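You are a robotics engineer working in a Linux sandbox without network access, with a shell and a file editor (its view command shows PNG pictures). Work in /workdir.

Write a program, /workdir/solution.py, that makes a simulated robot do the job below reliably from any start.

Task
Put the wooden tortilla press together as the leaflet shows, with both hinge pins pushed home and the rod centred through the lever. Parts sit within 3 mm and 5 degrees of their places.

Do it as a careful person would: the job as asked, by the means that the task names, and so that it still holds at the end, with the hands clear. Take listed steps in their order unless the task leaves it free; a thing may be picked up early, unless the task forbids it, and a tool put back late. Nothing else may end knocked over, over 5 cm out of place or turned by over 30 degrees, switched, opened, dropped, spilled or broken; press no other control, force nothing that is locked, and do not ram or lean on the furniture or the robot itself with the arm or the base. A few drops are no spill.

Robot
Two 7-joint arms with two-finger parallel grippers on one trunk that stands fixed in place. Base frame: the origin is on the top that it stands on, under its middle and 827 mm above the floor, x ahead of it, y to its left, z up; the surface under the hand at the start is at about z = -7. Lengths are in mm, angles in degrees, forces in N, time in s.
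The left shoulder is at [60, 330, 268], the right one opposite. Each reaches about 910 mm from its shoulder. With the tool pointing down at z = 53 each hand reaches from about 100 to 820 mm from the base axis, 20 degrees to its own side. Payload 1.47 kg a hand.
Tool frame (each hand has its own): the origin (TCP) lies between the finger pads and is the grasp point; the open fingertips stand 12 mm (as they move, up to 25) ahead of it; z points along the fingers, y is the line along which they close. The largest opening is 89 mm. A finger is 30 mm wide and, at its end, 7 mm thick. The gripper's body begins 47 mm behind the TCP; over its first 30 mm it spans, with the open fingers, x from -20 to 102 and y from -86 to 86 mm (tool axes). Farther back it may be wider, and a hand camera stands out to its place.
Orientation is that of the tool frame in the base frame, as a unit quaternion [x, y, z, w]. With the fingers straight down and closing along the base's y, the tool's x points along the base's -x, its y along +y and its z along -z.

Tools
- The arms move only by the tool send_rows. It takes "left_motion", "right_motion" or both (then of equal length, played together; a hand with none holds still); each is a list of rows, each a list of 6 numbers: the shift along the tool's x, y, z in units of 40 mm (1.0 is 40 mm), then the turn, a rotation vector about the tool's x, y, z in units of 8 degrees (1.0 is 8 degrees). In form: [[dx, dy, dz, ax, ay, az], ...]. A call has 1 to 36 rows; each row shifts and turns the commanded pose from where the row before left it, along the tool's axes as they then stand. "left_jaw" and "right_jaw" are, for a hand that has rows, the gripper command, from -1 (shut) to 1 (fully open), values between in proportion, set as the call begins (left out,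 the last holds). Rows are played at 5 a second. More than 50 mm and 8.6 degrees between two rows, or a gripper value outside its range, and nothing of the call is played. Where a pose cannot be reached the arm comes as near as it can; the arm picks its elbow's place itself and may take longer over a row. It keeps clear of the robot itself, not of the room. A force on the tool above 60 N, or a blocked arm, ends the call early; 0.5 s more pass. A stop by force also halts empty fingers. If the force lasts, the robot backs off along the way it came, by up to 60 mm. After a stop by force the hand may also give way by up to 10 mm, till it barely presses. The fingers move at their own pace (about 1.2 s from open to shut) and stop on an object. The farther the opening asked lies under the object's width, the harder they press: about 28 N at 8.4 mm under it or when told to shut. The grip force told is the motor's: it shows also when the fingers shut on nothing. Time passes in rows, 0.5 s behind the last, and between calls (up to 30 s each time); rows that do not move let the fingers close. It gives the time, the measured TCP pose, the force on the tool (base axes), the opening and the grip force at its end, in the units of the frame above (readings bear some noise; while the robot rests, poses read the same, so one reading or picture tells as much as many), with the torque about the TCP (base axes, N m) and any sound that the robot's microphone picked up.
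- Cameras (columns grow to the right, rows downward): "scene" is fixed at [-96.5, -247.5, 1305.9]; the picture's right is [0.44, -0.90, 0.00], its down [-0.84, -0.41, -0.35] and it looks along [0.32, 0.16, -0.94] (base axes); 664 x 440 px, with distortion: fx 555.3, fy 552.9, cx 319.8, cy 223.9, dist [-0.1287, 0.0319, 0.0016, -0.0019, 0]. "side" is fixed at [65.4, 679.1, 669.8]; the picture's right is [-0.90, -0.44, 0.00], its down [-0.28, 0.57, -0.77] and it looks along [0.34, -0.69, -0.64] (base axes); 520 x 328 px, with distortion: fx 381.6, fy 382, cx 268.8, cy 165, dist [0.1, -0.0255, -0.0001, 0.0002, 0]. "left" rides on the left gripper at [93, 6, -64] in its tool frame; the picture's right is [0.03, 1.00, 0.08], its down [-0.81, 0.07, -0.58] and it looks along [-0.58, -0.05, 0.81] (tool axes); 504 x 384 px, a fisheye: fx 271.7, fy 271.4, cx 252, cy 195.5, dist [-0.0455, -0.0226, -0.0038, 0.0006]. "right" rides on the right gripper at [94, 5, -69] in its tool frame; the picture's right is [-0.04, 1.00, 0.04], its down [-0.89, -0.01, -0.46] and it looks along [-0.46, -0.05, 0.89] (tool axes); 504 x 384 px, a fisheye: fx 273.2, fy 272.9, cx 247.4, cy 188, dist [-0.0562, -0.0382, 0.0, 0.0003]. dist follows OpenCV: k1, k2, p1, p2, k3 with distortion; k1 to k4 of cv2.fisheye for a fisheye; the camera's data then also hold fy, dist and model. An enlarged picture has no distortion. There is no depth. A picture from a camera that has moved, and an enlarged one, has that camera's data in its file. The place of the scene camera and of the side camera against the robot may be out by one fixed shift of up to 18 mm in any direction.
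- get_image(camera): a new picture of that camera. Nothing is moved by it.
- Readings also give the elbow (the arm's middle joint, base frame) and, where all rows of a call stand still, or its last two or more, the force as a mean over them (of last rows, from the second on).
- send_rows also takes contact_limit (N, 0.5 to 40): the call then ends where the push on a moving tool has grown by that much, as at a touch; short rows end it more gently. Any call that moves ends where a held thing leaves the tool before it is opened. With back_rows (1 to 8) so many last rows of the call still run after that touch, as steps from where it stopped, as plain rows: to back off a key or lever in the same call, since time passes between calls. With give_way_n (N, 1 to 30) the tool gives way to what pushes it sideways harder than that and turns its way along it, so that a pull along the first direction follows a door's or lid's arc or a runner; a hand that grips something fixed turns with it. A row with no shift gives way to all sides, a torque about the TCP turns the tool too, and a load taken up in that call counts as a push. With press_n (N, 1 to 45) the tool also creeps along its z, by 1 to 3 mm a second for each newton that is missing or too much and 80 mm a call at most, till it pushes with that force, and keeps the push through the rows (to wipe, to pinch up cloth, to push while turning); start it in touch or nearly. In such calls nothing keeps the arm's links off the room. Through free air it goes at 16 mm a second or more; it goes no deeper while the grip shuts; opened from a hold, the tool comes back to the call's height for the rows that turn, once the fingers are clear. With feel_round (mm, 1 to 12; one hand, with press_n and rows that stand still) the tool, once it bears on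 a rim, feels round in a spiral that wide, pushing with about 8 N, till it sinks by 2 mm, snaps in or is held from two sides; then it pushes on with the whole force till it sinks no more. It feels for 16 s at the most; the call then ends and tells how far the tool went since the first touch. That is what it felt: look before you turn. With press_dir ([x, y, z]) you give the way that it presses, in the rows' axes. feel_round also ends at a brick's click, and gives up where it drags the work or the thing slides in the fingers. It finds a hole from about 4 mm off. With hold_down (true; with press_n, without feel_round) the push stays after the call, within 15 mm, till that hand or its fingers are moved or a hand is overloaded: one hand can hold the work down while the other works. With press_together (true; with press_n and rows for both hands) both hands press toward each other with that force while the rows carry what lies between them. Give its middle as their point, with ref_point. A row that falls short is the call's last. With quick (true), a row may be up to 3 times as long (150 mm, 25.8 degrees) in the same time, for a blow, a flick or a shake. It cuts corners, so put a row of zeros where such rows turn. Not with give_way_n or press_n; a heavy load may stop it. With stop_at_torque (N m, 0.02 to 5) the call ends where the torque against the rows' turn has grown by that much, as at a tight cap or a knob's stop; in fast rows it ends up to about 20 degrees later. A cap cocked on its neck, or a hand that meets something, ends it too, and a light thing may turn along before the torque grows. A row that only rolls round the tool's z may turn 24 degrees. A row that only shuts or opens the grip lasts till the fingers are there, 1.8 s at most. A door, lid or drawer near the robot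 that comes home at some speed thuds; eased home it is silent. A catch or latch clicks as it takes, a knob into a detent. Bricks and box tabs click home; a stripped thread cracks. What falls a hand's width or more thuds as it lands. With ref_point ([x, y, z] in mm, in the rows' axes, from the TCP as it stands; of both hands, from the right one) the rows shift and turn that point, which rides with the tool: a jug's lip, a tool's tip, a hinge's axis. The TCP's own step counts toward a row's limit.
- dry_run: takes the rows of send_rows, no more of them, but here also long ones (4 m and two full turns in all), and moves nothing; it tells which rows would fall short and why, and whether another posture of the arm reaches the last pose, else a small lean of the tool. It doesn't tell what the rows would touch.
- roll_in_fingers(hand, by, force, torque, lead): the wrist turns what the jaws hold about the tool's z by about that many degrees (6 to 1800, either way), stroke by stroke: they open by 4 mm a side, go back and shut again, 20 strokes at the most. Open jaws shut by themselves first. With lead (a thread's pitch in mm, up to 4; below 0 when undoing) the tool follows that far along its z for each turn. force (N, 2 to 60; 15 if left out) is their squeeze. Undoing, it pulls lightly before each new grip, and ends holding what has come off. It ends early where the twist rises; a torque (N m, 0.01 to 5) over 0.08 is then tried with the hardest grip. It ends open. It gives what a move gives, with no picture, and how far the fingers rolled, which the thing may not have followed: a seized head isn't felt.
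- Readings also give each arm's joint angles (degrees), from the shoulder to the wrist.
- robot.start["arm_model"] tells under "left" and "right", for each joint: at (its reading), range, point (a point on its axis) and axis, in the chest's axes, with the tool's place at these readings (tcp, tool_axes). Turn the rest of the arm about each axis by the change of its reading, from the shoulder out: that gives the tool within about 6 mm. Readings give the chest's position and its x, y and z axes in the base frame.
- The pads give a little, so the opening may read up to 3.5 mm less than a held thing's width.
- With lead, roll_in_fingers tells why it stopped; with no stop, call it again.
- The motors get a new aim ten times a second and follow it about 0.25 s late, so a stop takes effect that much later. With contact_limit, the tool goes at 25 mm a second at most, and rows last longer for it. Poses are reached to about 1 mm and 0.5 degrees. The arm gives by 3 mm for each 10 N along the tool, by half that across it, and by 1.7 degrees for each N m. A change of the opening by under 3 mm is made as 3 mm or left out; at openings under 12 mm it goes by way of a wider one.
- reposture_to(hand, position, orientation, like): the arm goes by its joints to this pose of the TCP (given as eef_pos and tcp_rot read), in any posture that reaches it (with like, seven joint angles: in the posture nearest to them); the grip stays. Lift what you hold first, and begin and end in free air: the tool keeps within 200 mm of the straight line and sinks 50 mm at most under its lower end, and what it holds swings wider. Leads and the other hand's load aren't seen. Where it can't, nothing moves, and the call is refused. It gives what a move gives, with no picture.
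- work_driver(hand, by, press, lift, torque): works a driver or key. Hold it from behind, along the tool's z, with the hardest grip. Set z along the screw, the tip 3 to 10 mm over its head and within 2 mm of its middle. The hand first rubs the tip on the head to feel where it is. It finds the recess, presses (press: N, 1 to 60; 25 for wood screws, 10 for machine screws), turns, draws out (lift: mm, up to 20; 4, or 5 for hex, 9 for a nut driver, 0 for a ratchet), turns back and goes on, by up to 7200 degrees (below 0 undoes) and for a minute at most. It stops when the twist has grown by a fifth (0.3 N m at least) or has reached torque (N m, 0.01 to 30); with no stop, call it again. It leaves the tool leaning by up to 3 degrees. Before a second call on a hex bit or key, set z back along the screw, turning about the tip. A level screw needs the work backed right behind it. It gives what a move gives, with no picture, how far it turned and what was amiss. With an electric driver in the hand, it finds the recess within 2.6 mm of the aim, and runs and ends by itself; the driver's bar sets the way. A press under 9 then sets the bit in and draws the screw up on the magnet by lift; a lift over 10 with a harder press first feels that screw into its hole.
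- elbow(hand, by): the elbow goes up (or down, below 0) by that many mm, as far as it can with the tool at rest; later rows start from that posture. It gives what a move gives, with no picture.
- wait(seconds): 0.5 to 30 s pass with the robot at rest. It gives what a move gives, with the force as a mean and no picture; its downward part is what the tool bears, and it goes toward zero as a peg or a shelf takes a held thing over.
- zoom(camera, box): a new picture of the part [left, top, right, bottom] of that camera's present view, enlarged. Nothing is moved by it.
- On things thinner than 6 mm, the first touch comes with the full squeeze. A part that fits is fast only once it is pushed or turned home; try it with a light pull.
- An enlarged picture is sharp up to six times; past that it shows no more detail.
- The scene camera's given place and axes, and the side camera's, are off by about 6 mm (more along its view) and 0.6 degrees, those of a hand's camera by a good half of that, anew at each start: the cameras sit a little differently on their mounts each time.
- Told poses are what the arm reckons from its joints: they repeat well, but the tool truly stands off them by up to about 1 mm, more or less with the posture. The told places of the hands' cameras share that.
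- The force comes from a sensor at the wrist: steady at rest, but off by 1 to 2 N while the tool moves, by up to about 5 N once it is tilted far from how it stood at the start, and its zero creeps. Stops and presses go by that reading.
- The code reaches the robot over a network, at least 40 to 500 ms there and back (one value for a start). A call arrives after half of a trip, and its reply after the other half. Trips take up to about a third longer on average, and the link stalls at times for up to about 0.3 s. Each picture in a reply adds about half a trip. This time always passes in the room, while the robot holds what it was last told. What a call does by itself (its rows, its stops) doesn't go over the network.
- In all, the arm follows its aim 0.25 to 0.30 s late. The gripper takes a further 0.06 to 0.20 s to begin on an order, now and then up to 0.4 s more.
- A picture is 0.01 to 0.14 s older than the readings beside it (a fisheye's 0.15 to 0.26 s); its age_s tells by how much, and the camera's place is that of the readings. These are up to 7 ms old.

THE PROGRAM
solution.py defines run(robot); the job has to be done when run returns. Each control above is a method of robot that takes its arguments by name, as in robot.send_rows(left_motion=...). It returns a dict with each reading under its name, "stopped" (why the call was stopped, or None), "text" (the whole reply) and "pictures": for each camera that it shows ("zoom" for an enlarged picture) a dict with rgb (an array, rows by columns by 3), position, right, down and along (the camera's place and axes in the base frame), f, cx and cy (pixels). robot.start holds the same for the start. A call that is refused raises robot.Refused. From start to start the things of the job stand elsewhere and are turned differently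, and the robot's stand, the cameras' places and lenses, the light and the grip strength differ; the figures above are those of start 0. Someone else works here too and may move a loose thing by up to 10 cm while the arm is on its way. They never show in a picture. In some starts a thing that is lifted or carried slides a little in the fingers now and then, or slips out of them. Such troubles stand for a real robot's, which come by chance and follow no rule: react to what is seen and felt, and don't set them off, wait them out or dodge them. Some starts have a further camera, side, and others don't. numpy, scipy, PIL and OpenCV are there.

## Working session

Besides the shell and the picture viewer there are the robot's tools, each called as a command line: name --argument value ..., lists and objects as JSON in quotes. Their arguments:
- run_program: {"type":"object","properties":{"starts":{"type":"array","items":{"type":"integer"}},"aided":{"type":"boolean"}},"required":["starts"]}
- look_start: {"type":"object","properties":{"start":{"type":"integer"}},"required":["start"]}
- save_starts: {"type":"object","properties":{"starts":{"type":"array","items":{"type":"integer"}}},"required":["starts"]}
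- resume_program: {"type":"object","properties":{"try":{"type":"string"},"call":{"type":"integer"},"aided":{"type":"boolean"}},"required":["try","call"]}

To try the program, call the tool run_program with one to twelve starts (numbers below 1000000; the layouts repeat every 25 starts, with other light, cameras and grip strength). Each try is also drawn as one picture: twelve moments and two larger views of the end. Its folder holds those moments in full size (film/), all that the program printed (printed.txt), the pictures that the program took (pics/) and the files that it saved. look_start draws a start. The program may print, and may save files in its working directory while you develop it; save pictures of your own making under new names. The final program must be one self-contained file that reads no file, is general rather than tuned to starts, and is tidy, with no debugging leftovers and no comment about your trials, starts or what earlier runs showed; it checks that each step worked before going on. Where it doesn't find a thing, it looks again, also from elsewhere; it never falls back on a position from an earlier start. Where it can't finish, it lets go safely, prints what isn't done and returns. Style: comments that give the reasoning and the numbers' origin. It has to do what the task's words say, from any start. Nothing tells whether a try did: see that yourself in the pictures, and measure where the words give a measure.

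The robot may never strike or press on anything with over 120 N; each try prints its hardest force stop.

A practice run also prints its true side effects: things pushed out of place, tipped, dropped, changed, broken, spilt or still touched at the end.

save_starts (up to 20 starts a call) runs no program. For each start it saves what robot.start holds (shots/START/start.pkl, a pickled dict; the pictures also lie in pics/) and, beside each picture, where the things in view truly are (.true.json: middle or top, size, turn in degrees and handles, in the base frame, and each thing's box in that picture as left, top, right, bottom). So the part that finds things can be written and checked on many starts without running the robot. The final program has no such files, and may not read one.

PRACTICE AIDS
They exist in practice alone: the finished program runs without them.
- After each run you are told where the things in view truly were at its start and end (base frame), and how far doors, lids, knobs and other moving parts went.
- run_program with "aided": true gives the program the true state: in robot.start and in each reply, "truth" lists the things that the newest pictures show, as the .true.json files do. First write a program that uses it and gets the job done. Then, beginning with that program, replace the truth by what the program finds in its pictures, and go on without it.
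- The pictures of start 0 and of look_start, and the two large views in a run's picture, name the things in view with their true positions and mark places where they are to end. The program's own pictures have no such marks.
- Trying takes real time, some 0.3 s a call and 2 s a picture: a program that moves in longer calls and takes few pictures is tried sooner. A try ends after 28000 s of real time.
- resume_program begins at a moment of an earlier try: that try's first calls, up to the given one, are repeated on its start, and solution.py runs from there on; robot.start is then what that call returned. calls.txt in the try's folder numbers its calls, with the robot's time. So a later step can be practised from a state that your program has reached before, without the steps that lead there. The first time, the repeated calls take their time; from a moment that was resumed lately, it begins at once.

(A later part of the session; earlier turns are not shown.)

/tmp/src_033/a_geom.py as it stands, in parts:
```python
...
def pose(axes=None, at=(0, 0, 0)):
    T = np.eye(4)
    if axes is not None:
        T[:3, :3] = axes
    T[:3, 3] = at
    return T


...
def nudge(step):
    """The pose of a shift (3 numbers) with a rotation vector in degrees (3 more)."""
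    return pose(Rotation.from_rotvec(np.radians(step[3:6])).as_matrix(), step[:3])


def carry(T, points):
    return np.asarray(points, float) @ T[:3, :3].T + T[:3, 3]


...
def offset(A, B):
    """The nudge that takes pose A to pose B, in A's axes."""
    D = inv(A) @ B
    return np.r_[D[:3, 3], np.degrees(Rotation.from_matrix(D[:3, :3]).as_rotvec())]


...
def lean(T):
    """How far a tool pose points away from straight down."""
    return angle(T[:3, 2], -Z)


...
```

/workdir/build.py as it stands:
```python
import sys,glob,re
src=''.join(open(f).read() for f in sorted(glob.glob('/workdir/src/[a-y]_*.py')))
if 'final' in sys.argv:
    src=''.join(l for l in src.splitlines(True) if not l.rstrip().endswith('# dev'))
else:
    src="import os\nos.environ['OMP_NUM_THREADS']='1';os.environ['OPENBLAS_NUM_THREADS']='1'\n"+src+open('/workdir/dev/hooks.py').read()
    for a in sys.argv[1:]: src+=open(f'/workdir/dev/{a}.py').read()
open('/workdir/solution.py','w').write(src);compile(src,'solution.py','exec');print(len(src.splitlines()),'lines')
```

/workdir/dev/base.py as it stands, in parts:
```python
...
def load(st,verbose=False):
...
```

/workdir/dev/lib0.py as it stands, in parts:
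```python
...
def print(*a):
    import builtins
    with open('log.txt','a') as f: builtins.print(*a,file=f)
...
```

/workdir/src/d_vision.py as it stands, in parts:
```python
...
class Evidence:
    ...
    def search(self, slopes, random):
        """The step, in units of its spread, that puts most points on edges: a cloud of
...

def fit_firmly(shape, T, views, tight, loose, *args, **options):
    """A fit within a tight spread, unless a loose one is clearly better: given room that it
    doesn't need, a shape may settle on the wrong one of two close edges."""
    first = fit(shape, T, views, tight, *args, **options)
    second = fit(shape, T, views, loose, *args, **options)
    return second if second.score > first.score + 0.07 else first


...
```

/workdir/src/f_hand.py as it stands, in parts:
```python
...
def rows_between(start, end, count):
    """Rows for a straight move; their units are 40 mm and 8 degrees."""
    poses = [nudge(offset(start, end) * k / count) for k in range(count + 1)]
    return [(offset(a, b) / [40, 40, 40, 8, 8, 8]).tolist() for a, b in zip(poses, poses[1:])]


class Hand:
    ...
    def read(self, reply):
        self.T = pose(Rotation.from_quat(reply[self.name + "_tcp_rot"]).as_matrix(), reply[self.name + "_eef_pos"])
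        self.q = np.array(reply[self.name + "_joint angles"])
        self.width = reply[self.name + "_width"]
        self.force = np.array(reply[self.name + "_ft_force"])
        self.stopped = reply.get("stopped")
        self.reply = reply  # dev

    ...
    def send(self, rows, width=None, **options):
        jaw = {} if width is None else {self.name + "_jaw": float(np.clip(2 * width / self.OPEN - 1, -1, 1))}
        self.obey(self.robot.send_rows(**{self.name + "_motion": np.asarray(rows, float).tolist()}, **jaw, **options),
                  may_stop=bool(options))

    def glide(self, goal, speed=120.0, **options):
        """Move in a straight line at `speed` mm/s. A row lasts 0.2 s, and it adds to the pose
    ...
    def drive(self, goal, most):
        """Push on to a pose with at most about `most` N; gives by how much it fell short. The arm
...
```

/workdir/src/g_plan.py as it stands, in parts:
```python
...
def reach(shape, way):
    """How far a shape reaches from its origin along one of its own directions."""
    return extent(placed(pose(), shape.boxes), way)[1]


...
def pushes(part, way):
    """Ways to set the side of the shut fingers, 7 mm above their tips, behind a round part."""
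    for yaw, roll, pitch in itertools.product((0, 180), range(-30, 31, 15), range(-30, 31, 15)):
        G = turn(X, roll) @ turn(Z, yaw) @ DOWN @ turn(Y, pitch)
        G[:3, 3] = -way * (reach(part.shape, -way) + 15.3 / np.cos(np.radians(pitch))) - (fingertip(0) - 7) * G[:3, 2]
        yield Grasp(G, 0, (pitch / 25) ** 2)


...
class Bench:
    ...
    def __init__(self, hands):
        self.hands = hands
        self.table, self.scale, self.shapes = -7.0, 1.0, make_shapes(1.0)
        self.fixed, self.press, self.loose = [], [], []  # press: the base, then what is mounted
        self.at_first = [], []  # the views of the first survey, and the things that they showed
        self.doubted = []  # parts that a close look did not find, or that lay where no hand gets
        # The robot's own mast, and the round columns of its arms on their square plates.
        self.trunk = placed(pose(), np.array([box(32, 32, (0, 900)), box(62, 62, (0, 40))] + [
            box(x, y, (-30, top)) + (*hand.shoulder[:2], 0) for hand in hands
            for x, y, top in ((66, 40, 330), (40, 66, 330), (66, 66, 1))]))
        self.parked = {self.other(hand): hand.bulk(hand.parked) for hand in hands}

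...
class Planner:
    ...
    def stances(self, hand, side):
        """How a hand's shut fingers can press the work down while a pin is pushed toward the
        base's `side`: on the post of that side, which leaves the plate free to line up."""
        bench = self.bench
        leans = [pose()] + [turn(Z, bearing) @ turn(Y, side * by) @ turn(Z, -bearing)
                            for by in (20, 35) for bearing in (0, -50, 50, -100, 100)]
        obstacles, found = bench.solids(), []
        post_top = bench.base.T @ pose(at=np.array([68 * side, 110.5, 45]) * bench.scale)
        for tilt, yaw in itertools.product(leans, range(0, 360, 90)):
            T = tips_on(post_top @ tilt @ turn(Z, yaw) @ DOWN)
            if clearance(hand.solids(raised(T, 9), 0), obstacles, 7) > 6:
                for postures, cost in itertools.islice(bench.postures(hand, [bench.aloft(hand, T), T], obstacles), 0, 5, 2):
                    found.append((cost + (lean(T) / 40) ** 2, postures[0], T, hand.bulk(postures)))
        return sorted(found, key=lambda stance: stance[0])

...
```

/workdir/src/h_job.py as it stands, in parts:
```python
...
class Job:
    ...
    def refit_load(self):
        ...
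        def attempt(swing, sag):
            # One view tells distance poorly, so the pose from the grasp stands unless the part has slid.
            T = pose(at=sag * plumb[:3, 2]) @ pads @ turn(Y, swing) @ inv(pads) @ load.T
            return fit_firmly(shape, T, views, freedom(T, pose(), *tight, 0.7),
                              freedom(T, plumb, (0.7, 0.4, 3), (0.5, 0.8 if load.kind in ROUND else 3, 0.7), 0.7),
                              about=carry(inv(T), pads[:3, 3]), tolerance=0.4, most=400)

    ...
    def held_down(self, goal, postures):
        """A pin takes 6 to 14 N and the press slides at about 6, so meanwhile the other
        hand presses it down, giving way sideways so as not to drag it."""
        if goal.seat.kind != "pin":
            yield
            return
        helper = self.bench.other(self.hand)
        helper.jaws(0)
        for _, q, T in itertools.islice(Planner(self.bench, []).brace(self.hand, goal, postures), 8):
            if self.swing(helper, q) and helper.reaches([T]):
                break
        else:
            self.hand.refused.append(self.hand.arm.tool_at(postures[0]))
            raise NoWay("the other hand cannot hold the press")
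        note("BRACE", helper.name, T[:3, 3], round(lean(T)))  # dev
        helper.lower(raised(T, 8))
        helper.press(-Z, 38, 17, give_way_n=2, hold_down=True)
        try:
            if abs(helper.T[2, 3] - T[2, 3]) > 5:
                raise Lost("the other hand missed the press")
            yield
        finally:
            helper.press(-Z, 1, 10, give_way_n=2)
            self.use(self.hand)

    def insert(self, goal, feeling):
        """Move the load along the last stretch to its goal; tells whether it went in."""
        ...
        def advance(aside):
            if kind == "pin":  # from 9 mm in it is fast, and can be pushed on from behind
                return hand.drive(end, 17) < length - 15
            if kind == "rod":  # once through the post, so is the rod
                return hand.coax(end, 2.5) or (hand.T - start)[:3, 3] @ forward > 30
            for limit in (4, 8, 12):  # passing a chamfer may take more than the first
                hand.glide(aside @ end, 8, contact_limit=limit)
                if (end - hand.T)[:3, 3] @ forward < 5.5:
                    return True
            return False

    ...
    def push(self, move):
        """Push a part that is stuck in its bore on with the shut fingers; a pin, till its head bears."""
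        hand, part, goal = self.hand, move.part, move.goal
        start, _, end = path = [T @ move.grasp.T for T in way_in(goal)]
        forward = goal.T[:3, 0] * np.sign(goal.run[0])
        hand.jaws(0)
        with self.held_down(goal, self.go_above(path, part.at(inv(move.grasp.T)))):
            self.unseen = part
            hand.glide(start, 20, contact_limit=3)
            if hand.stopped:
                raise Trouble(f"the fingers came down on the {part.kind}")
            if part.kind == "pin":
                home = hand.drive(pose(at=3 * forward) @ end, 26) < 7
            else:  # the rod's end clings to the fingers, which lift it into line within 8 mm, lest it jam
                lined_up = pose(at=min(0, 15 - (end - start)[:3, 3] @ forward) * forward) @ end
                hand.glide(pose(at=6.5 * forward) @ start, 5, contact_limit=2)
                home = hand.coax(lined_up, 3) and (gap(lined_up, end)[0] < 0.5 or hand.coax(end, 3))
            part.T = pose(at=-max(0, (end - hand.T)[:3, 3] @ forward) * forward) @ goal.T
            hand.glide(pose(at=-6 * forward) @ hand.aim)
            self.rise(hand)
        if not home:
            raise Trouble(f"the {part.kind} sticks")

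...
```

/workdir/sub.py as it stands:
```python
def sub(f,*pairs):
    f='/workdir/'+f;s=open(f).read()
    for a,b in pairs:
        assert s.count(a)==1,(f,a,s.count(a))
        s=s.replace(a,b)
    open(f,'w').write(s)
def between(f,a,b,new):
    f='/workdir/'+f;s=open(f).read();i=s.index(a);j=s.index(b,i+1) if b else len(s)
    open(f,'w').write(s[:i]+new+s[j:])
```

```bash
cd /workdir; cp -r src /tmp/src_034; python - <<'E'
import sys; sys.path.insert(0,'/workdir')
from sub import *
sub('src/d_vision.py',
 ('def fit_firmly(shape, T, views, tight, loose, *args, **options):','def fit_firmly(shape, T, views, tight, loose, *args, clearly=0.07, **options):'),
 ('first.score + 0.07 else first','first.score + clearly else first'))
sub('src/g_plan.py',
 ('(reach(part.shape, -way) + 15.3 / np.cos','(reach(part.shape, -way) + 14.8 / np.cos'),
 ('found.append((cost + (lean(T) / 40) ** 2,','found.append((cost + (lean(T) / 25) ** 2,'),
 ('((66, 40, 330), (40, 66, 330), (66, 66, 1))','((72, 42, 330), (42, 72, 330), (66, 66, 1))'))
sub('src/h_job.py',
 ('''about=carry(inv(T), pads[:3, 3]), tolerance=0.4, most=400)''',
  '''about=carry(inv(T), pads[:3, 3]), tolerance=0.4, most=400,
                              clearly=0.17 if "post" in load.kind else 0.07)  # a mortise passes for a tenon'''),
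 ('''            if kind == "pin":  # from 9 mm in it is fast, and can be pushed on from behind
                return hand.drive(end, 17) < length - 15
''','''            if kind == "pin":  # 7 mm in, or if it bears a light pull, it can be pushed on from behind
                if hand.drive(end, 22) < length - 15:
                    return True
                hand.glide(mouth, 5, contact_limit=4)
                return bool(hand.stopped)
'''),
 ('''home = hand.drive(pose(at=3 * forward) @ end, 26) < 7''','''home = hand.drive(pose(at=3 * forward) @ end, min(28 + 4 * self.setbacks["pin"], 44)) < 7'''),
 ('if abs(helper.T[2, 3] - T[2, 3]) > 5:','if abs(helper.T[2, 3] - T[2, 3]) > 10:'),
 ('A pin takes 6 to 14 N','A pin takes 6 to 20 N'),
)
E
grep -n "rod" runs/034_start7[56]/log.txt | tail -22 | cut -c1-170; S='-E swing|pic' ./seg.sh runs/034_start75 0 99999 | tail -60 | head -45 | cut -c1-180
```

```text
runs/034_start75/log.txt:654:1481 refit rod 2 0.75 0.71 [-0.42  0.48 -0.58  0.01  0.21 -0.19]
runs/034_start75/log.txt:656:1481 SEEN rod [0.89 0.04 0.24]
runs/034_start75/log.txt:700:1508 refit rod 4 0.92 1.0 [-0.16  0.27 -0.18  0.   -0.02 -0.39]
runs/034_start75/log.txt:702:1508 SEEN finally rod [1.12 0.15 0.54]
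runs/034_start75/log.txt:780:1584 refit rod 4 0.82 1.0 [-0.13 -0.22 -0.04  0.   -0.22  0.03]
runs/034_start75/log.txt:782:1584 SEEN finally rod [1.2  0.18 0.47]
runs/034_start75/log.txt:787:1590 JUDGE DONE 9 short 0.7 tall  0.6 pin 0.5 short 0.4 tall  0.8 pin 1.1 plate 0.8 lever 2.0 rod 1.4
runs/034_start76/log.txt:60: 359   cand rod 1 1.77 0.57 0.2 1.0 False [ 230.41 -249.87   18.1 ] [0. 0. 1.]
runs/034_start76/log.txt:61: 359   cand rod 0 0.66 0.64 0.03 1.0 False [136.12 347.45  -1.23] [0. 0. 1.]
runs/034_start76/log.txt:577:1338 MOVE rod left 5.97 [ 230.64 -253.87   36.05] -> [327.93 149.85  88.25] True lean 0 15 [ 4.   -0.   17.94] [ 1. -0. -0.] 23.8248
runs/034_start76/log.txt:593:1370 refit rod 2 0.83 1.0 [ 0.79  1.44 -0.59  0.    0.04 -1.19]
runs/034_start76/log.txt:598:1378 refit rod 3 0.74 0.97 [-0.03  0.02  0.09 -0.    0.07  0.04]
runs/034_start76/log.txt:605:1390 in hand rod 0.82 1.0 [-0.13 -0.47 -0.    0.03  0.05  0.78]
runs/034_start76/log.txt:611:1398 in hand rod 0.89 1.0 [ 0.03 -0.08  0.    0.   -0.01  0.11]
runs/034_start76/log.txt:632:1441 refit rod 2 0.98 0.82 [ 0.98  0.18 -1.42 -0.01  4.28  0.2 ]
runs/034_start76/log.txt:634:1441 SEEN rod [46.1   1.32  4.23]
runs/034_start76/log.txt:635:1441 MOVE rod left 0.71 [391.75 155.12 100.71] -> [283.54 147.57  89.27] True lean 4 0 [61.27 -0.   17.33] [ 1. -0. -0.] 0
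runs/034_start76/log.txt:654:1493 refit rod 2 0.93 0.65 [-1.42 -1.03 -0.14 -0.   -0.08  0.03]
runs/034_start76/log.txt:656:1493 SEEN rod [1.31 0.11 0.12]
runs/034_start76/log.txt:702:1513 refit rod 4 0.8 1.0 [-0.11  0.14  0.13 -0.    0.1  -0.13]
runs/034_start76/log.txt:704:1513 SEEN finally rod [1.31 0.03 0.22]
runs/034_start76/log.txt:705:1518 JUDGE DONE 9 short 0.6 tall  0.5 pin 1.5 short 0.7 tall  0.2 pin 1.2 plate 0.8 lever 2.2 rod 1.4
1508 MOVE lever left 0.46 [338.75 3.92 106.35] -> [341.41 4.64 88.95] True lean 0 0 [0 0 17.4] [0 1. -0.] 38.747
1514 jaws 89.0 88.8 0.0 [-0.3 -0.7 -1.1] 1130.6
1518 jaws 89.0 88.8 0.1 [-0.2 -0.3 -0.9] 1134.6
1520 refit press 2 0.84 [-0.15 0.05 0.28 0 0 0 ]
1520 base alone 0.91 [-0.01 0.09 0.07 0 0 -0.02]
1524 jaws 89.0 88.8 0.0 [0 -0.8 -1.2] 1140.4
1528 jaws 89.0 88.8 0.0 [0.6 0.2 -0.1] 1144.7
1531 refit lever 2 0.92 0.98 [-0.16 0.16 0.18 0.01 -0.01 -0.15]
1533 jaws 38.7 38.8 0.1 [0.5 0.1 -0.3] 1149.2
1537 glide l [0 0 20.5 0 0 0 ] err [0.12 0.76 -0.03 -0.1 0.22 0.09] F [0.6 -0.2 -0.5] w 38.8 None 1154.1
1540 refit lever 3 0.92 0.98 [-0.01 -0.13 0.49 0.02 -0.01 -0.06]
1541 glide l [-0.1 0 6.5 0 0 0.1] err [0.13 0.39 0.36 -0.09 0.09 -0.08] F [0.5 0 -0.7] w 38.8 None 1157.3
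1542 glide l [0 0 22.9 0 0 0 ] err [0.16 0.88 0.32 -0.09 0.09 0.03] F [0.4 -0.2 -0.7] w 38.8 None 1159.1
1546 jaws 0 22.8 27.7 [0.6 -0.7 -0.5] 1161.5
1550 glide l [2.5 -0.9 0.2 0 0.2 -1.1] err [-0.33 0.51 -0.42 -0.22 0.03 0.06] F [-0.7 -0.4 1.9] w 22.8 None 1163.2
1552 jaws 32.8 32.8 0.0 [0.6 -0.3 -0.8] 1164.7
1553 glide l [0.1 0 -35. 0 0 0 ] err [-0.27 -0.39 -0.02 -0.22 0.03 0.06] F [0.5 -0.5 -1. ] w 32.8 None 1165.9
1554 glide l [0 0 -12. 0 0 -0.] err [-0.36 -0.09 0.06 -0.22 0.03 0.06] F [0.5 -0.3 -0.7] w 32.8 None 1166.9
1558 jaws 89.0 88.8 0.0 [0.6 -0.3 -0.7] 1171.7
1562 jaws 89.0 88.8 0.0 [0.4 0 -0.4] 1175.8
1565 refit press 2 0.66 [0.07 -0.41 -0.39 0 0 -0.07]
1565 base alone 0.7 [-0.03 -0.73 -0.13 0 0 -0.01]
1565 level 0.87 [0.39 0.3 0 0 0 -0.07] free 0.98 [0.34 0.36 0.99 0.05 -0.23 0.06]
1565 refit lever 2 0.98 1.0 [-0.2 -0.45 0.05 0.01 0 0.05]
1565 SEEN lever [0.5 0.99 0.24]
1567 jaws 89.0 88.8 0.2 [0.4 0.5 -0.7] 1180.0
1572 jaws 89.0 88.8 0.1 [0.1 -0.5 -0.9] 1184.2
1575 jaws 89.0 88.8 0.1 [-0.3 -0.2 -1.1] 1187.5
1579 jaws 89.0 88.8 0.0 [-0.1 -0.4 -1.1] 1191.8
1581 refit press 4 0.69 [-0.01 1.33 0.16 0 0 0.04]
1582 base alone 0.89 [-0.11 0.04 -0.07 0 0 0.06]
1582 level 0.87 [0.13 -0.36 0 0 0 0.11] free 0.85 [0.15 -0.41 0.29 0.09 0.04 0.26]
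1582 refit short post 4 0.87 1.0 [-0.07 0.13 0 0 0 0.12]
1582 SEEN finally short post [0.38 0 0.11]
1582 level 0.92 [-0.37 0.34 0 0 0 -0.33] free 0.92 [-0.34 0.37 0.26 -0.04 0 -0.35]
1582 refit short post 4 0.92 1.0 [-0.24 -0.14 0 0 0 0.05]
1582 SEEN finally short post [0.5 0 0.33]
1583 level 0.58 [0.18 0.04 0 0 0 0.16] free 0.55 [0.29 -0.09 0.35 -0.02 0 0.25]
1583 refit plate 4 0.58 1.0 [0.17 0.24 0 0 0 -0.05]
1583 SEEN finally plate [0.19 0 0.16]
1583 level 1.08 [2.1 -0.32 0 0 0 0.08] free 1.08 [2. -0.18 -0.46 0 -0.05 0 ]
1583 refit pin 4 1.08 0.71 [0.13 0.07 0 0 0 -0.11]
1583 SEEN finally pin [0.64 0 0.08]
1583 level 1.04 [0.53 0.11 0 0 0 -0.09] free 1.08 [0.5 0.24 -0.43 0 -0.04 0.26]
1583 refit pin 4 1.04 0.89 [-0.36 -0.17 0.16 0 0.01 -0.41]
```

```bash
cd /workdir; sed -n 635,656p runs/034_start76/log.txt | cut -c1-200;  sed -n 632,656p runs/034_start75/log.txt | cut -c1-200; grep "SEEN finally lever" runs/034_start*/log.txt
```

```text
1441 MOVE rod left 0.71 [391.75 155.12 100.71] -> [283.54 147.57  89.27] True lean 4 0 [61.27 -0.   17.33] [ 1. -0. -0.] 0
1441   swing right [-361. -483.  292.] [-160.   -6.    0.  113.    0.   73.    0.] from [-148.   -6.  -12.  113.   -1.   73.    1.] 894.7
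1444   jaws 0 0.0 22.5 [ 0.3 -0.1  0.3] 907.3
1444   swing left [397. 156. 155.] [ 27. -11.   0. 142.  -0.  49.  32.] from [  2. -50.  45. 159.  36.  65.  69.] 907.3
1449   glide l [-0.   0.  52.7 -0.  -0.  -0. ] err [-0.17 -0.29  0.58 -0.01  0.11  0.02] F [ 0.4 -0.6  0.3] w 0.0 None 912.8
1450   glide l [-6.5 -0.   0.   0.   0.   0. ] err [ 0.38  0.02  0.78 -0.01  0.11  0.02] F [ 0.3 -0.5  0.2] w 0.0 None 914.9
1457   glide l [-8.5 -1.3 -4.7  0.   0.   0. ] err [-0.67  0.38  0.5  -0.01  0.11  0.02] F [ 0.6 -0.2 -0.1] w 0.0 None 918.1
1477   glide l [-38.   0.   0.   0.   0.   0.] err [-1.92  0.15  0.3  -0.01  0.11  0.02] F [ 0.4 -0.6  0. ] w 0.0 None 926.0
1478   glide l [6. 0. 0. 0. 0. 0.] err [-1.78 -0.14  0.2  -0.01  0.11 -0.09] F [ 0.3 -0.3 -0.2] w 0.0 None 926.9
1479   glide l [  0.   -0.  -47.9   0.    0.    0. ] err [-2.07 -0.17 -0.86 -0.13  0.22 -0.09] F [ 0.5 -0.4  0.3] w 0.0 None 927.9
1481   swing right [-361. -483.  292.] [-160.   -6.    0.  113.    0.   73.    0.] from [-148.   -6.  -12.  113.   -1.   73.    1.] 930.2
1482   swing left [231.  91. 158.] [116. -51. -45. 160. -57.  73. 112.] from [ 28. -20.   3. 150.   1.  50.  35.] 929.1
1486   jaws 89.0 88.7 0.0 [ 0.3 -0.2  0. ] 936.2
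1489   swing left [280. 150. 158.] [ 33. -19.  15. 146.  -8.  68. 145.] from [111. -48. -42. 160. -54.  69. 110.] 937.4
1491   jaws 89.0 88.7 0.0 [ 0.4 -0.7  0.2] 940.3
1493 refit press 2 0.74 [0.92 0.3  0.02 0.   0.   0.25]
1493    pic 82
1493   base alone 0.92 [-0.23 -0.12 -0.06  0.    0.   -0.14]
1493   level 0.93 [-0.02 -0.85 -0.11  0.   -0.08 -0.09] free 0.91 [ 0.   -0.87 -0.15  0.   -0.02 -0.08]
1493 refit rod 2 0.93 0.65 [-1.42 -1.03 -0.14 -0.   -0.08  0.03]
1493    pic 83
1493 SEEN rod [1.31 0.11 0.12]
1431   base alone 0.8 [ 0.77  1.96  0.3   0.    0.   -0.45]
1431   level 0.64 [ 0.03  1.21 -0.75  0.   -0.39 -0.18] free 0.62 [-0.58  1.32 -1.05 -0.    0.2  -0.  ]
1431 refit rod 2 0.64 1.0 [-1.14 -0.83 -1.27  0.   -3.47 -0.26]
1431    pic 82
1431 SEEN rod [44.84  1.36  3.24]
1431 MOVE rod left 0.8 [226.52 -97.25 102.33] -> [232.9   10.06  89.88] True lean 3 0 [-61.78  -0.    17.33] [-1.  0. -0.] 0
1434   jaws 0 0.0 22.6 [0.6 0.1 0.1] 1070.5
1434   swing left [ 226. -103.  154.] [ 69.   4.   0. 125.  -0.  51. -24.] from [ 71.  14. -15. 110.  17.  66. 135.] 1070.5
1442   glide l [-0.   0.  50.5 -0.  -0.   0. ] err [ 0.33  0.37  0.12 -0.08  0.08 -0.14] F [ 0.3 -0.2 -0.2] w 0.0 None 1078.5
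1444   glide l [-6.5  0.   0.  -0.   0.   0. ] err [ 0.6  -0.04  0.22 -0.08  0.25 -0.14] F [ 0.2 -0.2 -0.5] w 0.0 None 1080.7
1448   glide l [-8.5 -1.4 -4.  -0.   0.   0. ] err [ 0.34  0.22  0.61 -0.08  0.25 -0.14] F [ 0.2 -0.3 -0.3] w 0.0 None 1083.9
1465   glide l [-36.8   0.    0.   -0.    0.    0. ] err [ 0.94 -0.01  0.61 -0.08  0.25 -0.14] F [ 0.3 -0.2 -0.4] w 0.0 None 1092.1
1466   glide l [ 6.  0.  0. -0.  0.  0.] err [ 0.75  0.02  0.91 -0.08  0.08 -0.06] F [ 0.4 -0.2 -0.3] w 0.0 None 1093.1
1467   glide l [ -0.   -0.  -46.5  -0.    0.    0. ] err [ 0.37  0.44  0.61 -0.08  0.25 -0.14] F [ 0.3 -0.3 -0.5] w 0.0 None 1094.3
1470   swing left [241.  75. 165.] [ 55. -27.   0. 153.   0.  53. -38.] from [ 61.  -3.   5. 134.   1.  49. -27.] 1095.7
1474   jaws 89.0 88.8 0.1 [ 0.4 -0.1 -0.6] 1101.8
1476   swing left [291.  46. 157.] [ 11. -35.  45. 160.  43.  33. -27.] from [ 55. -26.  -1. 153.  -0.  53. -38.] 1103.1
1478   jaws 89.0 88.8 0.2 [ 0.1 -0.8 -0.8] 1105.8
1480 refit press 2 0.48 [-0.19 -0.49 -0.58  0.    0.   -0.16]
1480    pic 83
1480   base alone 0.93 [ 0.52  0.17 -0.04  0.    0.    0.08]
1481   level 0.75 [-0.22  0.15  0.04 -0.    0.21 -0.11] free 0.75 [-0.25  0.15  0.05  0.    0.07 -0.17]
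1481 refit rod 2 0.75 0.71 [-0.42  0.48 -0.58  0.01  0.21 -0.19]
1481    pic 84
1481 SEEN rod [0.89 0.04 0.24]
runs/034_start75/log.txt:1507 SEEN finally lever [2.75 0.   0.88]
runs/034_start75/log.txt:1585 SEEN finally lever [0.73 0.   0.17]
runs/034_start76/log.txt:1513 SEEN finally lever [1.63 0.   0.14]
runs/034_start77/log.txt:2115 SEEN finally lever [1.32 0.   0.6 ]
runs/034_start78/log.txt:1745 SEEN finally lever [0.22 0.61 0.97]
runs/034_start78/log.txt:1892 SEEN finally lever [0.14 0.   0.6 ]
runs/034_start80/log.txt:1771 SEEN finally lever [1.52 1.94 0.68]
runs/034_start82/log.txt:1776 SEEN finally lever [0.51 0.   0.53]
runs/034_start83/log.txt:1943 SEEN finally lever [0.38 0.   0.39]
runs/034_start85/log.txt:1584 SEEN finally lever [0.65 0.   0.24]
runs/034_start86/log.txt:1430 SEEN finally lever [0.86 0.   0.42]
```

```bash
cd /workdir; cat > dev/t_round.py <<'E'
import re,glob,numpy as np
for d in sorted(glob.glob('/workdir/runs/03[034]_start*')):
    L=open(d+'/log.txt').read().splitlines();rod=False;prev=None
    for l in L:
        if 'MOVE' in l: rod='MOVE rod' in l and l.endswith(' 0')
        m=re.search(r'glide . \[(.*?)\] err \[(.*?)\] F.* (None) ([\d.]+)',l)
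        if m:
            w=np.array(m[1].split(),float);e=np.array(m[2].split(),float)
            if rod and abs(w[0])>15 and prev is not None:
                n=min(36,int(np.ceil(np.linalg.norm(w[:3])/.8)))
                print(d[-11:],w[:3],n,'d err',(e-prev)[:3].round(2),'pred',(np.round(w[:3]/n,1)*n-w[:3]).round(2),'err',e[:3])
            prev=e
        elif 'glide' in l: prev=None
E
python dev/t_round.py
```

```text
/030_start1 [-53.2   0.5  -2.1] 36 d err [ 0.35  0.19 -0.5 ] pred [-0.8 -0.5 -1.5] err [ 0.43 -0.59  0.62]
030_start28 [-33.6   0.5  -4.4] 36 d err [ 1.19  0.08 -0.74] pred [ 1.2 -0.5  0.8] err [ 0.86 -0.69 -1.34]
030_start29 [-44.4   1.5   0. ] 36 d err [ 1.61  0.12 -0.4 ] pred [ 1.2 -1.5  0. ] err [ 1.05  0.46 -0.13]
030_start32 [48.  -0.9 -0.2] 36 d err [0.83 0.92 0.14] pred [-1.2  0.9  0.2] err [0.78 1.33 1.17]
030_start34 [-57.2   0.2   0. ] 36 d err [ 0.04 -0.16  0.  ] pred [-0.4 -0.2  0. ] err [-0.15 -0.37  0.02]
033_start50 [-42.1   0.    0. ] 36 d err [-0.83  0.25 -0.4 ] pred [-1.1  0.   0. ] err [-1.19 -0.51 -0.73]
033_start50 [30.  0.  0.] 36 d err [-0.08 -0.25  0.  ] pred [-1.2  0.   0. ] err [-0.34  0.03  0.23]
033_start50 [-30.  -0.   0.] 36 d err [0.48 0.23 0.2 ] pred [1.2 0.  0. ] err [0.14 0.26 0.43]
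033_start50 [15.2 -0.   0. ] 19 d err [ 0.56 -0.36  0.  ] pred [0. 0. 0.] err [ 0.7  -0.1   0.43]
033_start50 [-15.2  -0.    0. ] 19 d err [-0.48 -0.04 -0.5 ] pred [-0.  0.  0.] err [ 0.22 -0.14 -0.07]
033_start50 [46.8 -0.   0. ] 36 d err [-1.2   0.19  0.1 ] pred [0. 0. 0.] err [-0.98  0.05  0.03]
033_start50 [-42.5  -0.    0. ] 36 d err [-0.39 -0.3   0.5 ] pred [-0.7  0.   0. ] err [-1.44  0.29 -0.22]
033_start50 [30.  0.  0.] 36 d err [ 0.21 -0.27 -0.2 ] pred [-1.2  0.   0. ] err [ 0.06 -0.13  0.31]
033_start50 [-30.   0.   0.] 36 d err [-0.33 -0.12  0.  ] pred [1.2 0.  0. ] err [-0.27 -0.25  0.31]
033_start50 [17. -0.  0.] 22 d err [0.37 0.61 0.3 ] pred [0.6 0.  0. ] err [0.1  0.36 0.61]
033_start50 [-17.   0.   0.] 22 d err [ 0.11 -0.93 -0.1 ] pred [-0.6  0.   0. ] err [ 0.21 -0.57  0.51]
033_start50 [45.  0.  0.] 36 d err [ 0.76  0.81 -0.3 ] pred [-1.8  0.   0. ] err [0.97 0.24 0.21]
033_start50 [-39.2   0.    0. ] 36 d err [-0.25  0.7  -0.2 ] pred [-0.4  0.   0. ] err [-0.45  1.14 -1.14]
033_start52 [37.3 -0.   0. ] 36 d err [-1.66  0.17 -0.6 ] pred [-1.3  0.   0. ] err [-1.88 -0.08  0.  ]
033_start52 [-30.   0.   0.] 36 d err [-0.65 -0.3   0.1 ] pred [1.2 0.  0. ] err [-0.46 -0.34  0.63]
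033_start52 [30.  0.  0.] 36 d err [ 0.19  0.63 -0.7 ] pred [-1.2  0.   0. ] err [-0.27  0.29 -0.07]
033_start52 [-49.9   0.    0. ] 36 d err [-1.31 -0.58  0.  ] pred [-0.5  0.   0. ] err [-0.54 -0.43 -0.07]
033_start52 [36.  -0.  -0.8] 36 d err [-0.02  0.42  0.53] pred [0.  0.  0.8] err [-0.36  0.61  0.86]
033_start52 [-30.   0.   0.] 36 d err [-0.45 -0.33 -0.5 ] pred [1.2 0.  0. ] err [-0.39 -0.24 -0.32]
033_start52 [30. -0.  0.] 36 d err [-0.46  0.28 -0.1 ] pred [-1.2  0.   0. ] err [-0.85  0.04 -0.42]
033_start52 [-50.1   0.    0. ] 36 d err [ 0.46 -0.33 -0.4 ] pred [-0.3  0.   0. ] err [ 0.12 -0.31 -0.52]
033_start52 [35.5  0.   0. ] 36 d err [0.97 0.41 0.9 ] pred [0.5 0.  0. ] err [1.12 0.26 0.31]
033_start53 [-37.3   0.    0. ] 36 d err [ 1.57 -0.28 -0.5 ] pred [1.3 0.  0. ] err [ 1.76 -1.07  0.35]
033_start53 [30.  0.  0.] 36 d err [-0.41 -0.06  0.5 ] pred [-1.2  0.   0. ] err [-0.23  0.05  0.48]
033_start53 [-30.   0.   0.] 36 d err [ 0.02  0.01 -0.8 ] pred [1.2 0.  0. ] err [-0.21  0.06 -0.32]
033_start53 [49.4  0.   0. ] 36 d err [1.21 0.7  1.  ] pred [1. 0. 0.] err [0.37 0.17 0.78]
033_start54 [-35.8   0.    0. ] 36 d err [0.66 0.31 0.81] pred [-0.2  0.   0. ] err [0.04 0.39 1.64]
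033_start54 [30.  0. -0.] 36 d err [0.15 0.35 0.41] pred [-1.2  0.   0. ] err [-0.3   0.84  0.24]
033_start54 [-30.   0.  -0.] 36 d err [-0.21  0.19 -0.47] pred [1.2 0.  0. ] err [-0.51  1.03 -0.23]
033_start54 [48.5  0.  -0. ] 36 d err [-0.99 -0.48  0.49] pred [-1.7  0.   0. ] err [-1.94  0.15 -0.05]
033_start56 [38.6 -0.  -0. ] 36 d err [0.68 0.76 0.1 ] pred [1. 0. 0.] err [0.95 0.01 0.12]
033_start56 [-30.   0.   0.] 36 d err [-0.17 -0.4  -0.32] pred [1.2 0.  0. ] err [ 0.66 -0.59  0.03]
033_start56 [30.  0.  0.] 36 d err [ 0.03  0.31 -0.43] pred [-1.2  0.   0. ] err [ 0.69 -0.28 -0.4 ]
033_start56 [-47.7  -0.    0. ] 36 d err [-0.31  0.23 -0.35] pred [0.9 0.  0. ] err [ 0.38 -0.15 -0.37]
033_start56 [-31.8  -0.    0. ] 36 d err [-1.11  0.    1.3 ] pred [-0.6  0.   0. ] err [-0.29  0.21  0.2 ]
033_start56 [30.  0.  0.] 36 d err [0.52 0.01 0.1 ] pred [-1.2  0.   0. ] err [ 0.15  0.07 -0.11]
033_start56 [-30.  -0.   0.] 36 d err [-0.08 -0.48 -0.4 ] pred [1.2 0.  0. ] err [ 0.07 -0.41 -0.51]
033_start56 [51.1  0.   0. ] 36 d err [ 0.66  0.06 -0.1 ] pred [-0.7  0.   0. ] err [ 0.9   0.13 -0.41]
033_start56 [34.8  0.  -0. ] 36 d err [ 0.79 -0.11  0.96] pred [1.2 0.  0. ] err [ 0.47 -0.03 -0.48]
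033_start57 [-39.6   0.    0. ] 36 d err [-0.21 -0.6   0.2 ] pred [0. 0. 0.] err [-0.34  0.77  0.35]
033_start57 [36.7  0.   0. ] 36 d err [-0.2  -0.12 -0.86] pred [-0.7  0.   0. ] err [-0.66  0.33 -0.57]
033_start57 [-30.   0.   0.] 36 d err [-0.43 -0.36  0.52] pred [1.2 0.  0. ] err [0.04 0.11 1.01]
033_start57 [30.  0.  0.] 36 d err [ 0.53  0.45 -0.91] pred [-1.2  0.   0. ] err [0.57 0.56 0.1 ]
033_start57 [-48.1   0.    0. ] 36 d err [ 0.2  -0.11  0.28] pred [1.3 0.  0. ] err [0.55 0.08 0.69]
033_start57 [ 17.8 -29.  106.6] 36 d err [ 0.69 -1.56 -0.41] pred [0.2 0.2 1.4] err [ 0.5  -1.23 -0.86]
033_start57 [37.2  0.   0. ] 36 d err [-0.85  0.21 -0.66] pred [-1.2  0.   0. ] err [-1.35 -0.15  0.62]
033_start58 [-36.   0.   0.] 36 d err [-0.01 -0.64  0.2 ] pred [0. 0. 0.] err [-0.31  0.14  1.  ]
033_start58 [30. -0.  0.] 36 d err [ 0.17  0.58 -0.8 ] pred [-1.2  0.   0. ] err [ 0.23  0.47 -0.64]
033_start58 [-30.  -0.   0.] 36 d err [-0.65 -0.7   0.2 ] pred [1.2 0.  0. ] err [-0.42 -0.23 -0.44]
033_start58 [48. -0. -0.] 36 d err [ 0.12 -0.49 -0.5 ] pred [-1.2  0.   0. ] err [ 0.13  0.01 -0.94]
033_start58 [37.4  0.6  0.3] 36 d err [-1.54 -0.47  0.18] pred [-1.4 -0.6 -0.3] err [-1.58  0.21  0.02]
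033_start58 [-30.   0.   0.] 36 d err [-0.51  0.36  0.2 ] pred [1.2 0.  0. ] err [-0.54  0.37  0.74]
033_start58 [30.  0.  0.] 36 d err [ 0.39 -0.29 -0.2 ] pred [-1.2  0.   0. ] err [-0.15  0.08  0.54]
033_start58 [-47.5   0.    0. ] 36 d err [-0.1   0.38  0.5 ] pred [0.7 0.  0. ] err [-0.81  0.22  0.74]
033_start58 [35.6  0.  -0. ] 36 d err [0.2  0.19 0.5 ] pred [0.4 0.  0. ] err [ 1.21 -0.03  1.5 ]
033_start60 [-39.5   0.    0. ] 36 d err [-0.48 -0.47  0.2 ] pred [-0.1  0.   0. ] err [-1.02 -1.09  1.16]
033_start60 [-30.   0.   0.] 36 d err [-0.13 -0.07 -0.6 ] pred [1.2 0.  0. ] err [-0.01 -0.23 -0.53]
033_start60 [30.  0.  0.] 36 d err [-0.04 -0.67  0.49] pred [-1.2  0.   0. ] err [-0.05 -0.9  -0.04]
033_start60 [-48.2   0.    0. ] 36 d err [ 1.1  -0.05 -0.61] pred [1.4 0.  0. ] err [ 0.68 -0.55 -0.45]
033_start60 [36.9  0.  -0. ] 36 d err [-0.37  0.17  0.56] pred [-0.9  0.   0. ] err [-0.02  0.2  -1.04]
033_start60 [-30.  -0.   0.] 36 d err [ 0.07  0.01 -0.11] pred [1.2 0.  0. ] err [ 0.47  0.15 -0.08]
033_start60 [30.  0.  0.] 36 d err [ 0.25  0.31 -0.43] pred [-1.2  0.   0. ] err [ 0.72  0.46 -0.51]
033_start60 [-47.9   0.    0. ] 36 d err [ 0.29 -0.9  -0.04] pred [1.1 0.  0. ] err [-0.05 -0.06 -0.03]
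033_start60 [-39.6   0.    0. ] 36 d err [-0.35 -0.41 -0.1 ] pred [0. 0. 0.] err [0.49 0.21 0.02]
033_start61 [-31.2   0.   -0.6] 36 d err [-0.69  0.31  0.2 ] pred [-1.2  0.   0.6] err [-0.58  0.98  1.49]
033_start61 [30.  0.  0.] 36 d err [ 0.23 -0.14  0.2 ] pred [-1.2  0.   0. ] err [-0.11  0.08 -0.18]
033_start61 [-30.  -0.   0.] 36 d err [-0.21 -0.36 -0.2 ] pred [1.2 0.  0. ] err [-0.32 -0.28 -0.38]
033_start61 [47.6  0.   0. ] 36 d err [-0.2   0.06 -0.1 ] pred [-0.8  0.   0. ] err [ 0.08 -0.1  -0.48]
034_start75 [-36.8   0.    0. ] 36 d err [ 0.6  -0.23  0.  ] pred [0.8 0.  0. ] err [ 0.94 -0.01  0.61]
034_start76 [-38.   0.   0.] 36 d err [-1.25 -0.23 -0.2 ] pred [-1.6  0.   0. ] err [-1.92  0.15  0.3 ]
034_start77 [-36.2  -0.    0. ] 36 d err [ 0.16 -0.56  0.4 ] pred [0.2 0.  0. ] err [ 0.23  0.43 -1.09]
034_start78 [-37.2   0.    0. ] 36 d err [ 1.02 -0.64  0.2 ] pred [1.2 0.  0. ] err [ 1.04 -0.77 -0.09]
034_start80 [-39.6   0.    0. ] 36 d err [ 0.83 -0.53  0.7 ] pred [0. 0. 0.] err [1.02 0.05 0.28]
034_start82 [37.   0.6  0.5] 36 d err [-0.79 -1.   -0.67] pred [-1.  -0.6 -0.5] err [-0.47 -0.95 -0.51]
034_start83 [37.2 -0.   0. ] 36 d err [-0.97  0.07  0.5 ] pred [-1.2  0.   0. ] err [-0.43 -0.17  1.34]
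034_start85 [-40.7   0.    0. ] 36 d err [1.56 0.17 0.1 ] pred [1.1 0.  0. ] err [1.42 0.25 0.1 ]
034_start86 [-43.6   0.    0. ] 36 d err [ 0.53 -0.15  0.  ] pred [0.4 0.  0. ] err [ 0.38 -0.1  -0.29]
```

```bash
cd /workdir; ls runs/034_start76 | grep -v "^f[0-9]"; sed -n 100,110p runs/034_start76/calls.txt | cut -c1-260
```

```text
calls.txt
film
film.png
fine.pkl
log.txt
pics
printed.txt
solution.py
start.pkl
100 150.0 s send_rows
101 151.1 s send_rows
102 152.4 s send_rows
103 153.5 s wait
104 154.7 s wait
105 156.7 s send_rows
106 157.8 s wait
107 158.0 s zoom
108 160.2 s reposture_to
109 161.3 s wait
110 161.5 s zoom
```

```bash
cd /workdir; cat > dev/x_round.py <<'E'
def run(robot):
    job = Job(robot); h = job.hands[1]
    for opts in ({}, dict(contact_limit=5)):
        for row in ([.04,.14,.26,0,0,0],[-.06,-.16,-.24,0,0,0],[0,0,0,.04,.14,.26],[0,0,0,-.06,-.16,-.24],[0,0,0,.004,.014,.026],[.7,.3,.1,0,0,0],[-.7,-.3,-.1,0,0,0]):
            T = h.T; h.send([np.array(row) / [40,40,40,8,8,8]] * 36, **opts)
            print(opts, row, (offset(T, h.T)/36).round(3).tolist())
E
python build.py x_round
```

```text
2518 lines
```

run_program --starts '[0]' --aided true

```text
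start 0: the program ran to its end; ended at 110 s after 14 calls; force stops 0; side effects: none; picture: runs/035_start0/film.png
truly, at the start (base frame, mm): press base middle [342.0, 4.0, 18.0], turned -93.0 degrees; short hinge post middle [293.0, -333.0, 27.0], turned -133.0 degrees; tall lever post middle [190.0, -150.0, 49.0], turned -149.0 degrees; hinge pin middle [373.0, 351.0, 10.0], turned -23.0 degrees; short hinge post middle [511.0, -56.0, 27.0], turned 40.0 degrees; tall lever post middle [433.0, -362.0, 49.0], turned 95.0 degrees; hinge pin middle [425.0, -227.0, 10.0], turned -131.0 degrees; pressing plate middle [290.0, 215.0, 26.0], turned 83.0 degrees; press lever middle [340.0, -137.0, 14.0], turned 88.0 degrees; lever rod middle [211.0, -267.0, 17.0], turned 87.0 degrees; tortilla press board middle [352.0, 3.0, 6.0], turned -93.0 degrees; tortilla press leaflet middle [689.0, -62.0, 126.0], turned -98.0 degrees
truly, at the end (base frame, mm): press base middle [342.0, 4.0, 18.0], turned -93.0 degrees; short hinge post middle [293.0, -333.0, 27.0], turned -133.0 degrees; tall lever post middle [190.0, -150.0, 49.0], turned -149.0 degrees; hinge pin middle [373.0, 351.0, 10.0], turned -23.0 degrees; short hinge post middle [511.0, -56.0, 27.0], turned 40.0 degrees; tall lever post middle [433.0, -362.0, 49.0], turned 95.0 degrees; hinge pin middle [425.0, -227.0, 10.0], turned -131.0 degrees; pressing plate middle [290.0, 215.0, 26.0], turned 83.0 degrees; press lever middle [340.0, -137.0, 14.0], turned 88.0 degrees; lever rod middle [211.0, -267.0, 17.0], turned 87.0 degrees; tortilla press board middle [352.0, 3.0, 6.0], turned -93.0 degrees; tortilla press leaflet middle [689.0, -62.0, 126.0], turned -98.0 degrees
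{} [0.04, 0.14, 0.26, 0, 0, 0] [0.003, 0.092, 0.305, 0.0, 0.0, 0.0]
{} [-0.06, -0.16, -0.24, 0, 0, 0] [-0.106, -0.206, -0.197, 0.0, 0.0, 0.0]
{} [0, 0, 0, 0.04, 0.14, 0.26] [-0.003, 0.014, -0.008, 0.032, 0.137, 0.258]
{} [0, 0, 0, -0.06, -0.16, -0.24] [-0.0, 0.0, 0.006, -0.054, -0.164, -0.236]
{} [0, 0, 0, 0.004, 0.014, 0.026] [-0.0, -0.003, -0.0, 0.007, 0.013, 0.029]
{} [0.7, 0.3, 0.1, 0, 0, 0] [0.716, 0.299, 0.081, 0.0, 0.0, -0.0]
{} [-0.7, -0.3, -0.1, 0, 0, 0] [-0.714, -0.305, -0.092, 0.0, 0.0, -0.0]
{'contact_limit': 5} [0.04, 0.14, 0.26, 0, 0, 0] [-0.005, 0.093, 0.317, 0.0, 0.0, -0.0]
{'contact_limit': 5} [-0.06, -0.16, -0.24, 0, 0, 0] [-0.097, -0.193, -0.2, 0.0, 0.0, -0.0]
{'contact_limit': 5} [0, 0, 0, 0.04, 0.14, 0.26] [-0.011, -0.005, -0.014, 0.029, 0.145, 0.265]
{'contact_limit': 5} [0, 0, 0, -0.06, -0.16, -0.24] [0.009, 0.007, 0.012, -0.054, -0.159, -0.241]
{'contact_limit': 5} [0, 0, 0, 0.004, 0.014, 0.026] [0.0, 0.0, 0.0, 0.0, -0.0, 0.016]
{'contact_limit': 5} [0.7, 0.3, 0.1, 0, 0, 0] [0.704, 0.297, 0.095, 0.0, -0.0, 0.013]
{'contact_limit': 5} [-0.7, -0.3, -0.1, 0, 0, 0] [-0.69, -0.303, -0.087, 0.0, -0.0, -0.0]
```

```bash
cd /workdir; python - <<'E'
import sys; sys.path.insert(0,'/workdir')
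from sub import *
between('src/f_hand.py','def rows_between','class Hand:','''def rows_between(start, end, count):
    """Rows for a straight move; their units are 40 mm and 8 degrees. The robot rounds a row's
    shift to 0.1 mm, so each row makes up for the rounding of those before it."""
    whole, reached, rows = offset(start, end), pose(), []
    for k in range(1, count + 1):
        step = offset(reached, nudge(whole * k / count))
        step[:3] = step[:3].round(1)
        reached = reached @ nudge(step)
        rows.append((step / [40, 40, 40, 8, 8, 8]).tolist())
    return rows


''')
E
grep -n -E "MOVE|in hand|glide|TROUBLE|swing" runs/034_start78/log.txt | awk '/MOVE plate/{f=1} f' | head -40 | cut -c1-210
```

```text
179: 524 MOVE plate right 2.86 [253.9  285.83  55.83] -> [388.56  67.34  55.92] True lean 0 0 [  0.   -20.02  29.15] [ 1. -0. -0.] 43.342
180: 525   swing left [415. 612. 203.] [-44.  -4.  -0. 127.  16.  55. -52.] from [ 21.  -1.   0. 133.  27.  41. -81.] 262.2
181: 527   swing left [-228.  673.  292.] [-130.   -6.    0.  113.    0.   73.    0.] from [-35.  -4.  -9. 127.  15.  54. -51.] 266.5
182: 531   swing right [ 230. -773.  235.] [-65.   3.  -4. 112.   0.  68.  57.] from [-152.   -6.   -8.  113.   -1.   73.    1.] 255.2
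183: 534   swing right [ 452. -621.  222.] [-33.   5.  -3. 111.   0.  65.  78.] from [-65.   3.  -4. 112.   0.  68.  57.] 273.3
184: 535   swing right [376.  87. 183.] [ 53.  13.   0. 109.   0.  58. 135.] from [-34.   5.  -2. 111.   0.  65.  78.] 274.9
186: 540   swing right [522. 109. 184.] [ 43.  36.   0.  75.   0.  70. 125.] from [ 51.  12.   2. 109.  -0.  58. 135.] 278.8
191: 544   swing right [254. 286. 156.] [ 62.  39.  15.  74. -10.  68. -17.] from [ 44.  36.  -1.  74.   1.  70. 125.] 282.2
193: 550   swing right [333. 156. 197.] [ 57.   8.   0. 117.  19.  40. -51.] from [ 61.  39.  16.  74. -11.  67. -17.] 288.1
198: 556   swing right [255. 286. 182.] [ 63.  39.  15.  71. -10.  71. -18.] from [ 54.   9.   4. 117.  18.  40. -51.] 294.9
199: 562   glide r [ 0.  -0.  96.9  0.  -0.  -0. ] err [-0.36  0.57 -1.05  0.25  0.26 -0.02] F [0.4 0.  0. ] w 43.2 None 302.5
202: 565   glide r [ 0.  -0.   6.9 -0.  -0.  -0.1] err [-0.08  0.7  -0.78  0.27  0.28  0.05] F [ 0.4  0.  -0.1] w 43.2 None 305.4
203: 567   glide r [ 0.   0.  22.3 -0.   0.  -0. ] err [-0.16  0.48 -1.09  0.27  0.28  0.05] F [ 0.3  0.  -0.1] w 43.2 None 307.1
205: 571   glide r [  -0.     0.1 -127.5   -0.     0.    -0. ] err [-0.44  0.25 -0.02  0.05 -0.14 -0.03] F [ 0.4 -0.1 -5.3] w 30.5 None 310.7
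206: 571   swing right [369.  65. 183.] [ 52.   9.   0. 114.  -0.  57. 134.] from [ 62.  39.  16.  71. -10.  72. -18.] 310.7
207: 582 in hand plate 0.49 1.002 [  0.11   0.03   3.09  -0.03 -13.09   0.47]
209: 582 TROUBLE Trouble('the plate has turned in the fingers')
210: 589   glide r [  0.   0. -20.  -0.  -0.   0.] err [ 0.24 -0.39 -0.05 -0.17  0.04  0.02] F [ 0.5  0.  -5.5] w 30.5 None 322.9
211: 589 MOVE plate right 1.18 [254.93 281.37  59.79] -> [234.6  284.18  26.95] False lean 13 13 [ -4.66 -20.02  32.82] [0.97 0.01 0.23] 0
212: 589   swing right [279. 253. 219.] [59. 21. 12. 96. -2. 51. 11.] from [ 56.   8.  -5. 112.   1.  61. 133.] 322.9
213: 593   swing right [255. 281. 186.] [ 58.  27.  15.  92.  -2.  49. -24.] from [56. 21. 15. 96. -4. 51. 13.] 326.6
214: 602 in hand plate 0.49 1.003 [ 0.31 -0.03 -0.01 -0.03 -0.17  0.01]
216: 605   glide r [-0.4  0.   0.   0.   0.2 -0. ] err [-0.32 -0.14 -0.05 -0.17 -0.02  0.24] F [ 0.4 -0.2 -5.2] w 30.5 None 334.1
217: 608   glide r [-26.4  -0.1 111.2   0.    0.    0. ] err [ 16.16   4.28 -75.73  -0.57  -0.12   0.2 ] F [ 2.5  0.1 -5.8] w 29.5 and): the force on the tool changed by as mu 336.7
218: 610   glide r [-20.4  -2.9  91.2   0.    0.    0. ] err [ 20.09   4.28 -88.36  -0.79  -0.22   0.01] F [ 2.4  0.2 -6.5] w 29.5 nd): the force on the tool changed by as muc 338.2
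220: 612   glide r [  8.1  -0.  -34.1   0.    0.    0. ] err [ 0.37  0.17 -0.59 -0.08  0.23  0.01] F [ 0.4 -0.2 -0.2] w 39.2 None 340.8
221: 613   swing right [237. 319. 296.] [ 73.  31.   0.  67.   5.  69. -24.] from [ 58.  27.  15.  93.  -2.  48. -24.] 340.8
223: 613   swing right [246. 239. 316.] [ 70.  14.   0.  89.   6.  65. -28.] from [ 58.  27.  15.  93.  -2.  48. -24.] 340.8
225: 618   swing right [207. 124. 282.] [ 75. -13.   0. 128. -11.  47. -59.] from [ 68.  14.   2.  89.   6.  65. -27.] 345.6
229: 622 TROUBLE Lost('the plate is not where it was')
230: 624   swing right [ 288. -333.  313.] [ 14. -44. -15. 138.  -2.  93. -85.] from [ 74. -13.   1. 128. -11.  47. -60.] 352.2
232: 628   swing right [ 288. -193.  313.] [ 22. -39.   0. 137.  10.  87. -69.] from [ 15. -44. -15. 138.  -2.  93. -85.] 355.7
234: 631   swing right [288. -48. 313.] [ 44. -23.   0. 126.  12.  77. -48.] from [ 22. -39.  -0. 136.  10.  87. -69.] 358.5
236: 634   swing right [409. -48. 316.] [ 36. -10.   0. 115.   7.  71. -56.] from [ 43. -23.   1. 126.  12.  77. -48.] 361.4
238: 637   swing right [ 409. -193.  316.] [ 17. -22.   0. 125.   8.  75. -75.] from [ 39. -10.  -3. 114.   6.  71. -56.] 364.1
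240: 639   swing right [ 409. -333.  316.] [ -6. -25.   0. 127.   8.  79. -97.] from [ 17. -22.  -1. 125.   8.  75. -75.] 366.9
242: 643   swing right [ 508. -333.  309.] [ -4. -15.   0. 123.  10.  61. -99.] from [ -6. -25.   0. 127.   8.  79. -97.] 370.7
244: 646   swing right [ 508. -193.  309.] [ 15. -13.   0. 121.   5.  58. -78.] from [ -4. -15.   0. 123.  10.  61. -99.] 374.3
246: 649   swing right [508. -48. 309.] [ 32.  -1.   0. 110.   1.  57. -59.] from [ 15. -13.   0. 121.   6.  58. -78.] 377.2
248: 651   swing right [ 332. -752.  316.] [-64.  -4.   7. 110.  -1.  64. -29.] from [ 21.  -2.  10. 110.   1.  57. -60.] 380.2
```

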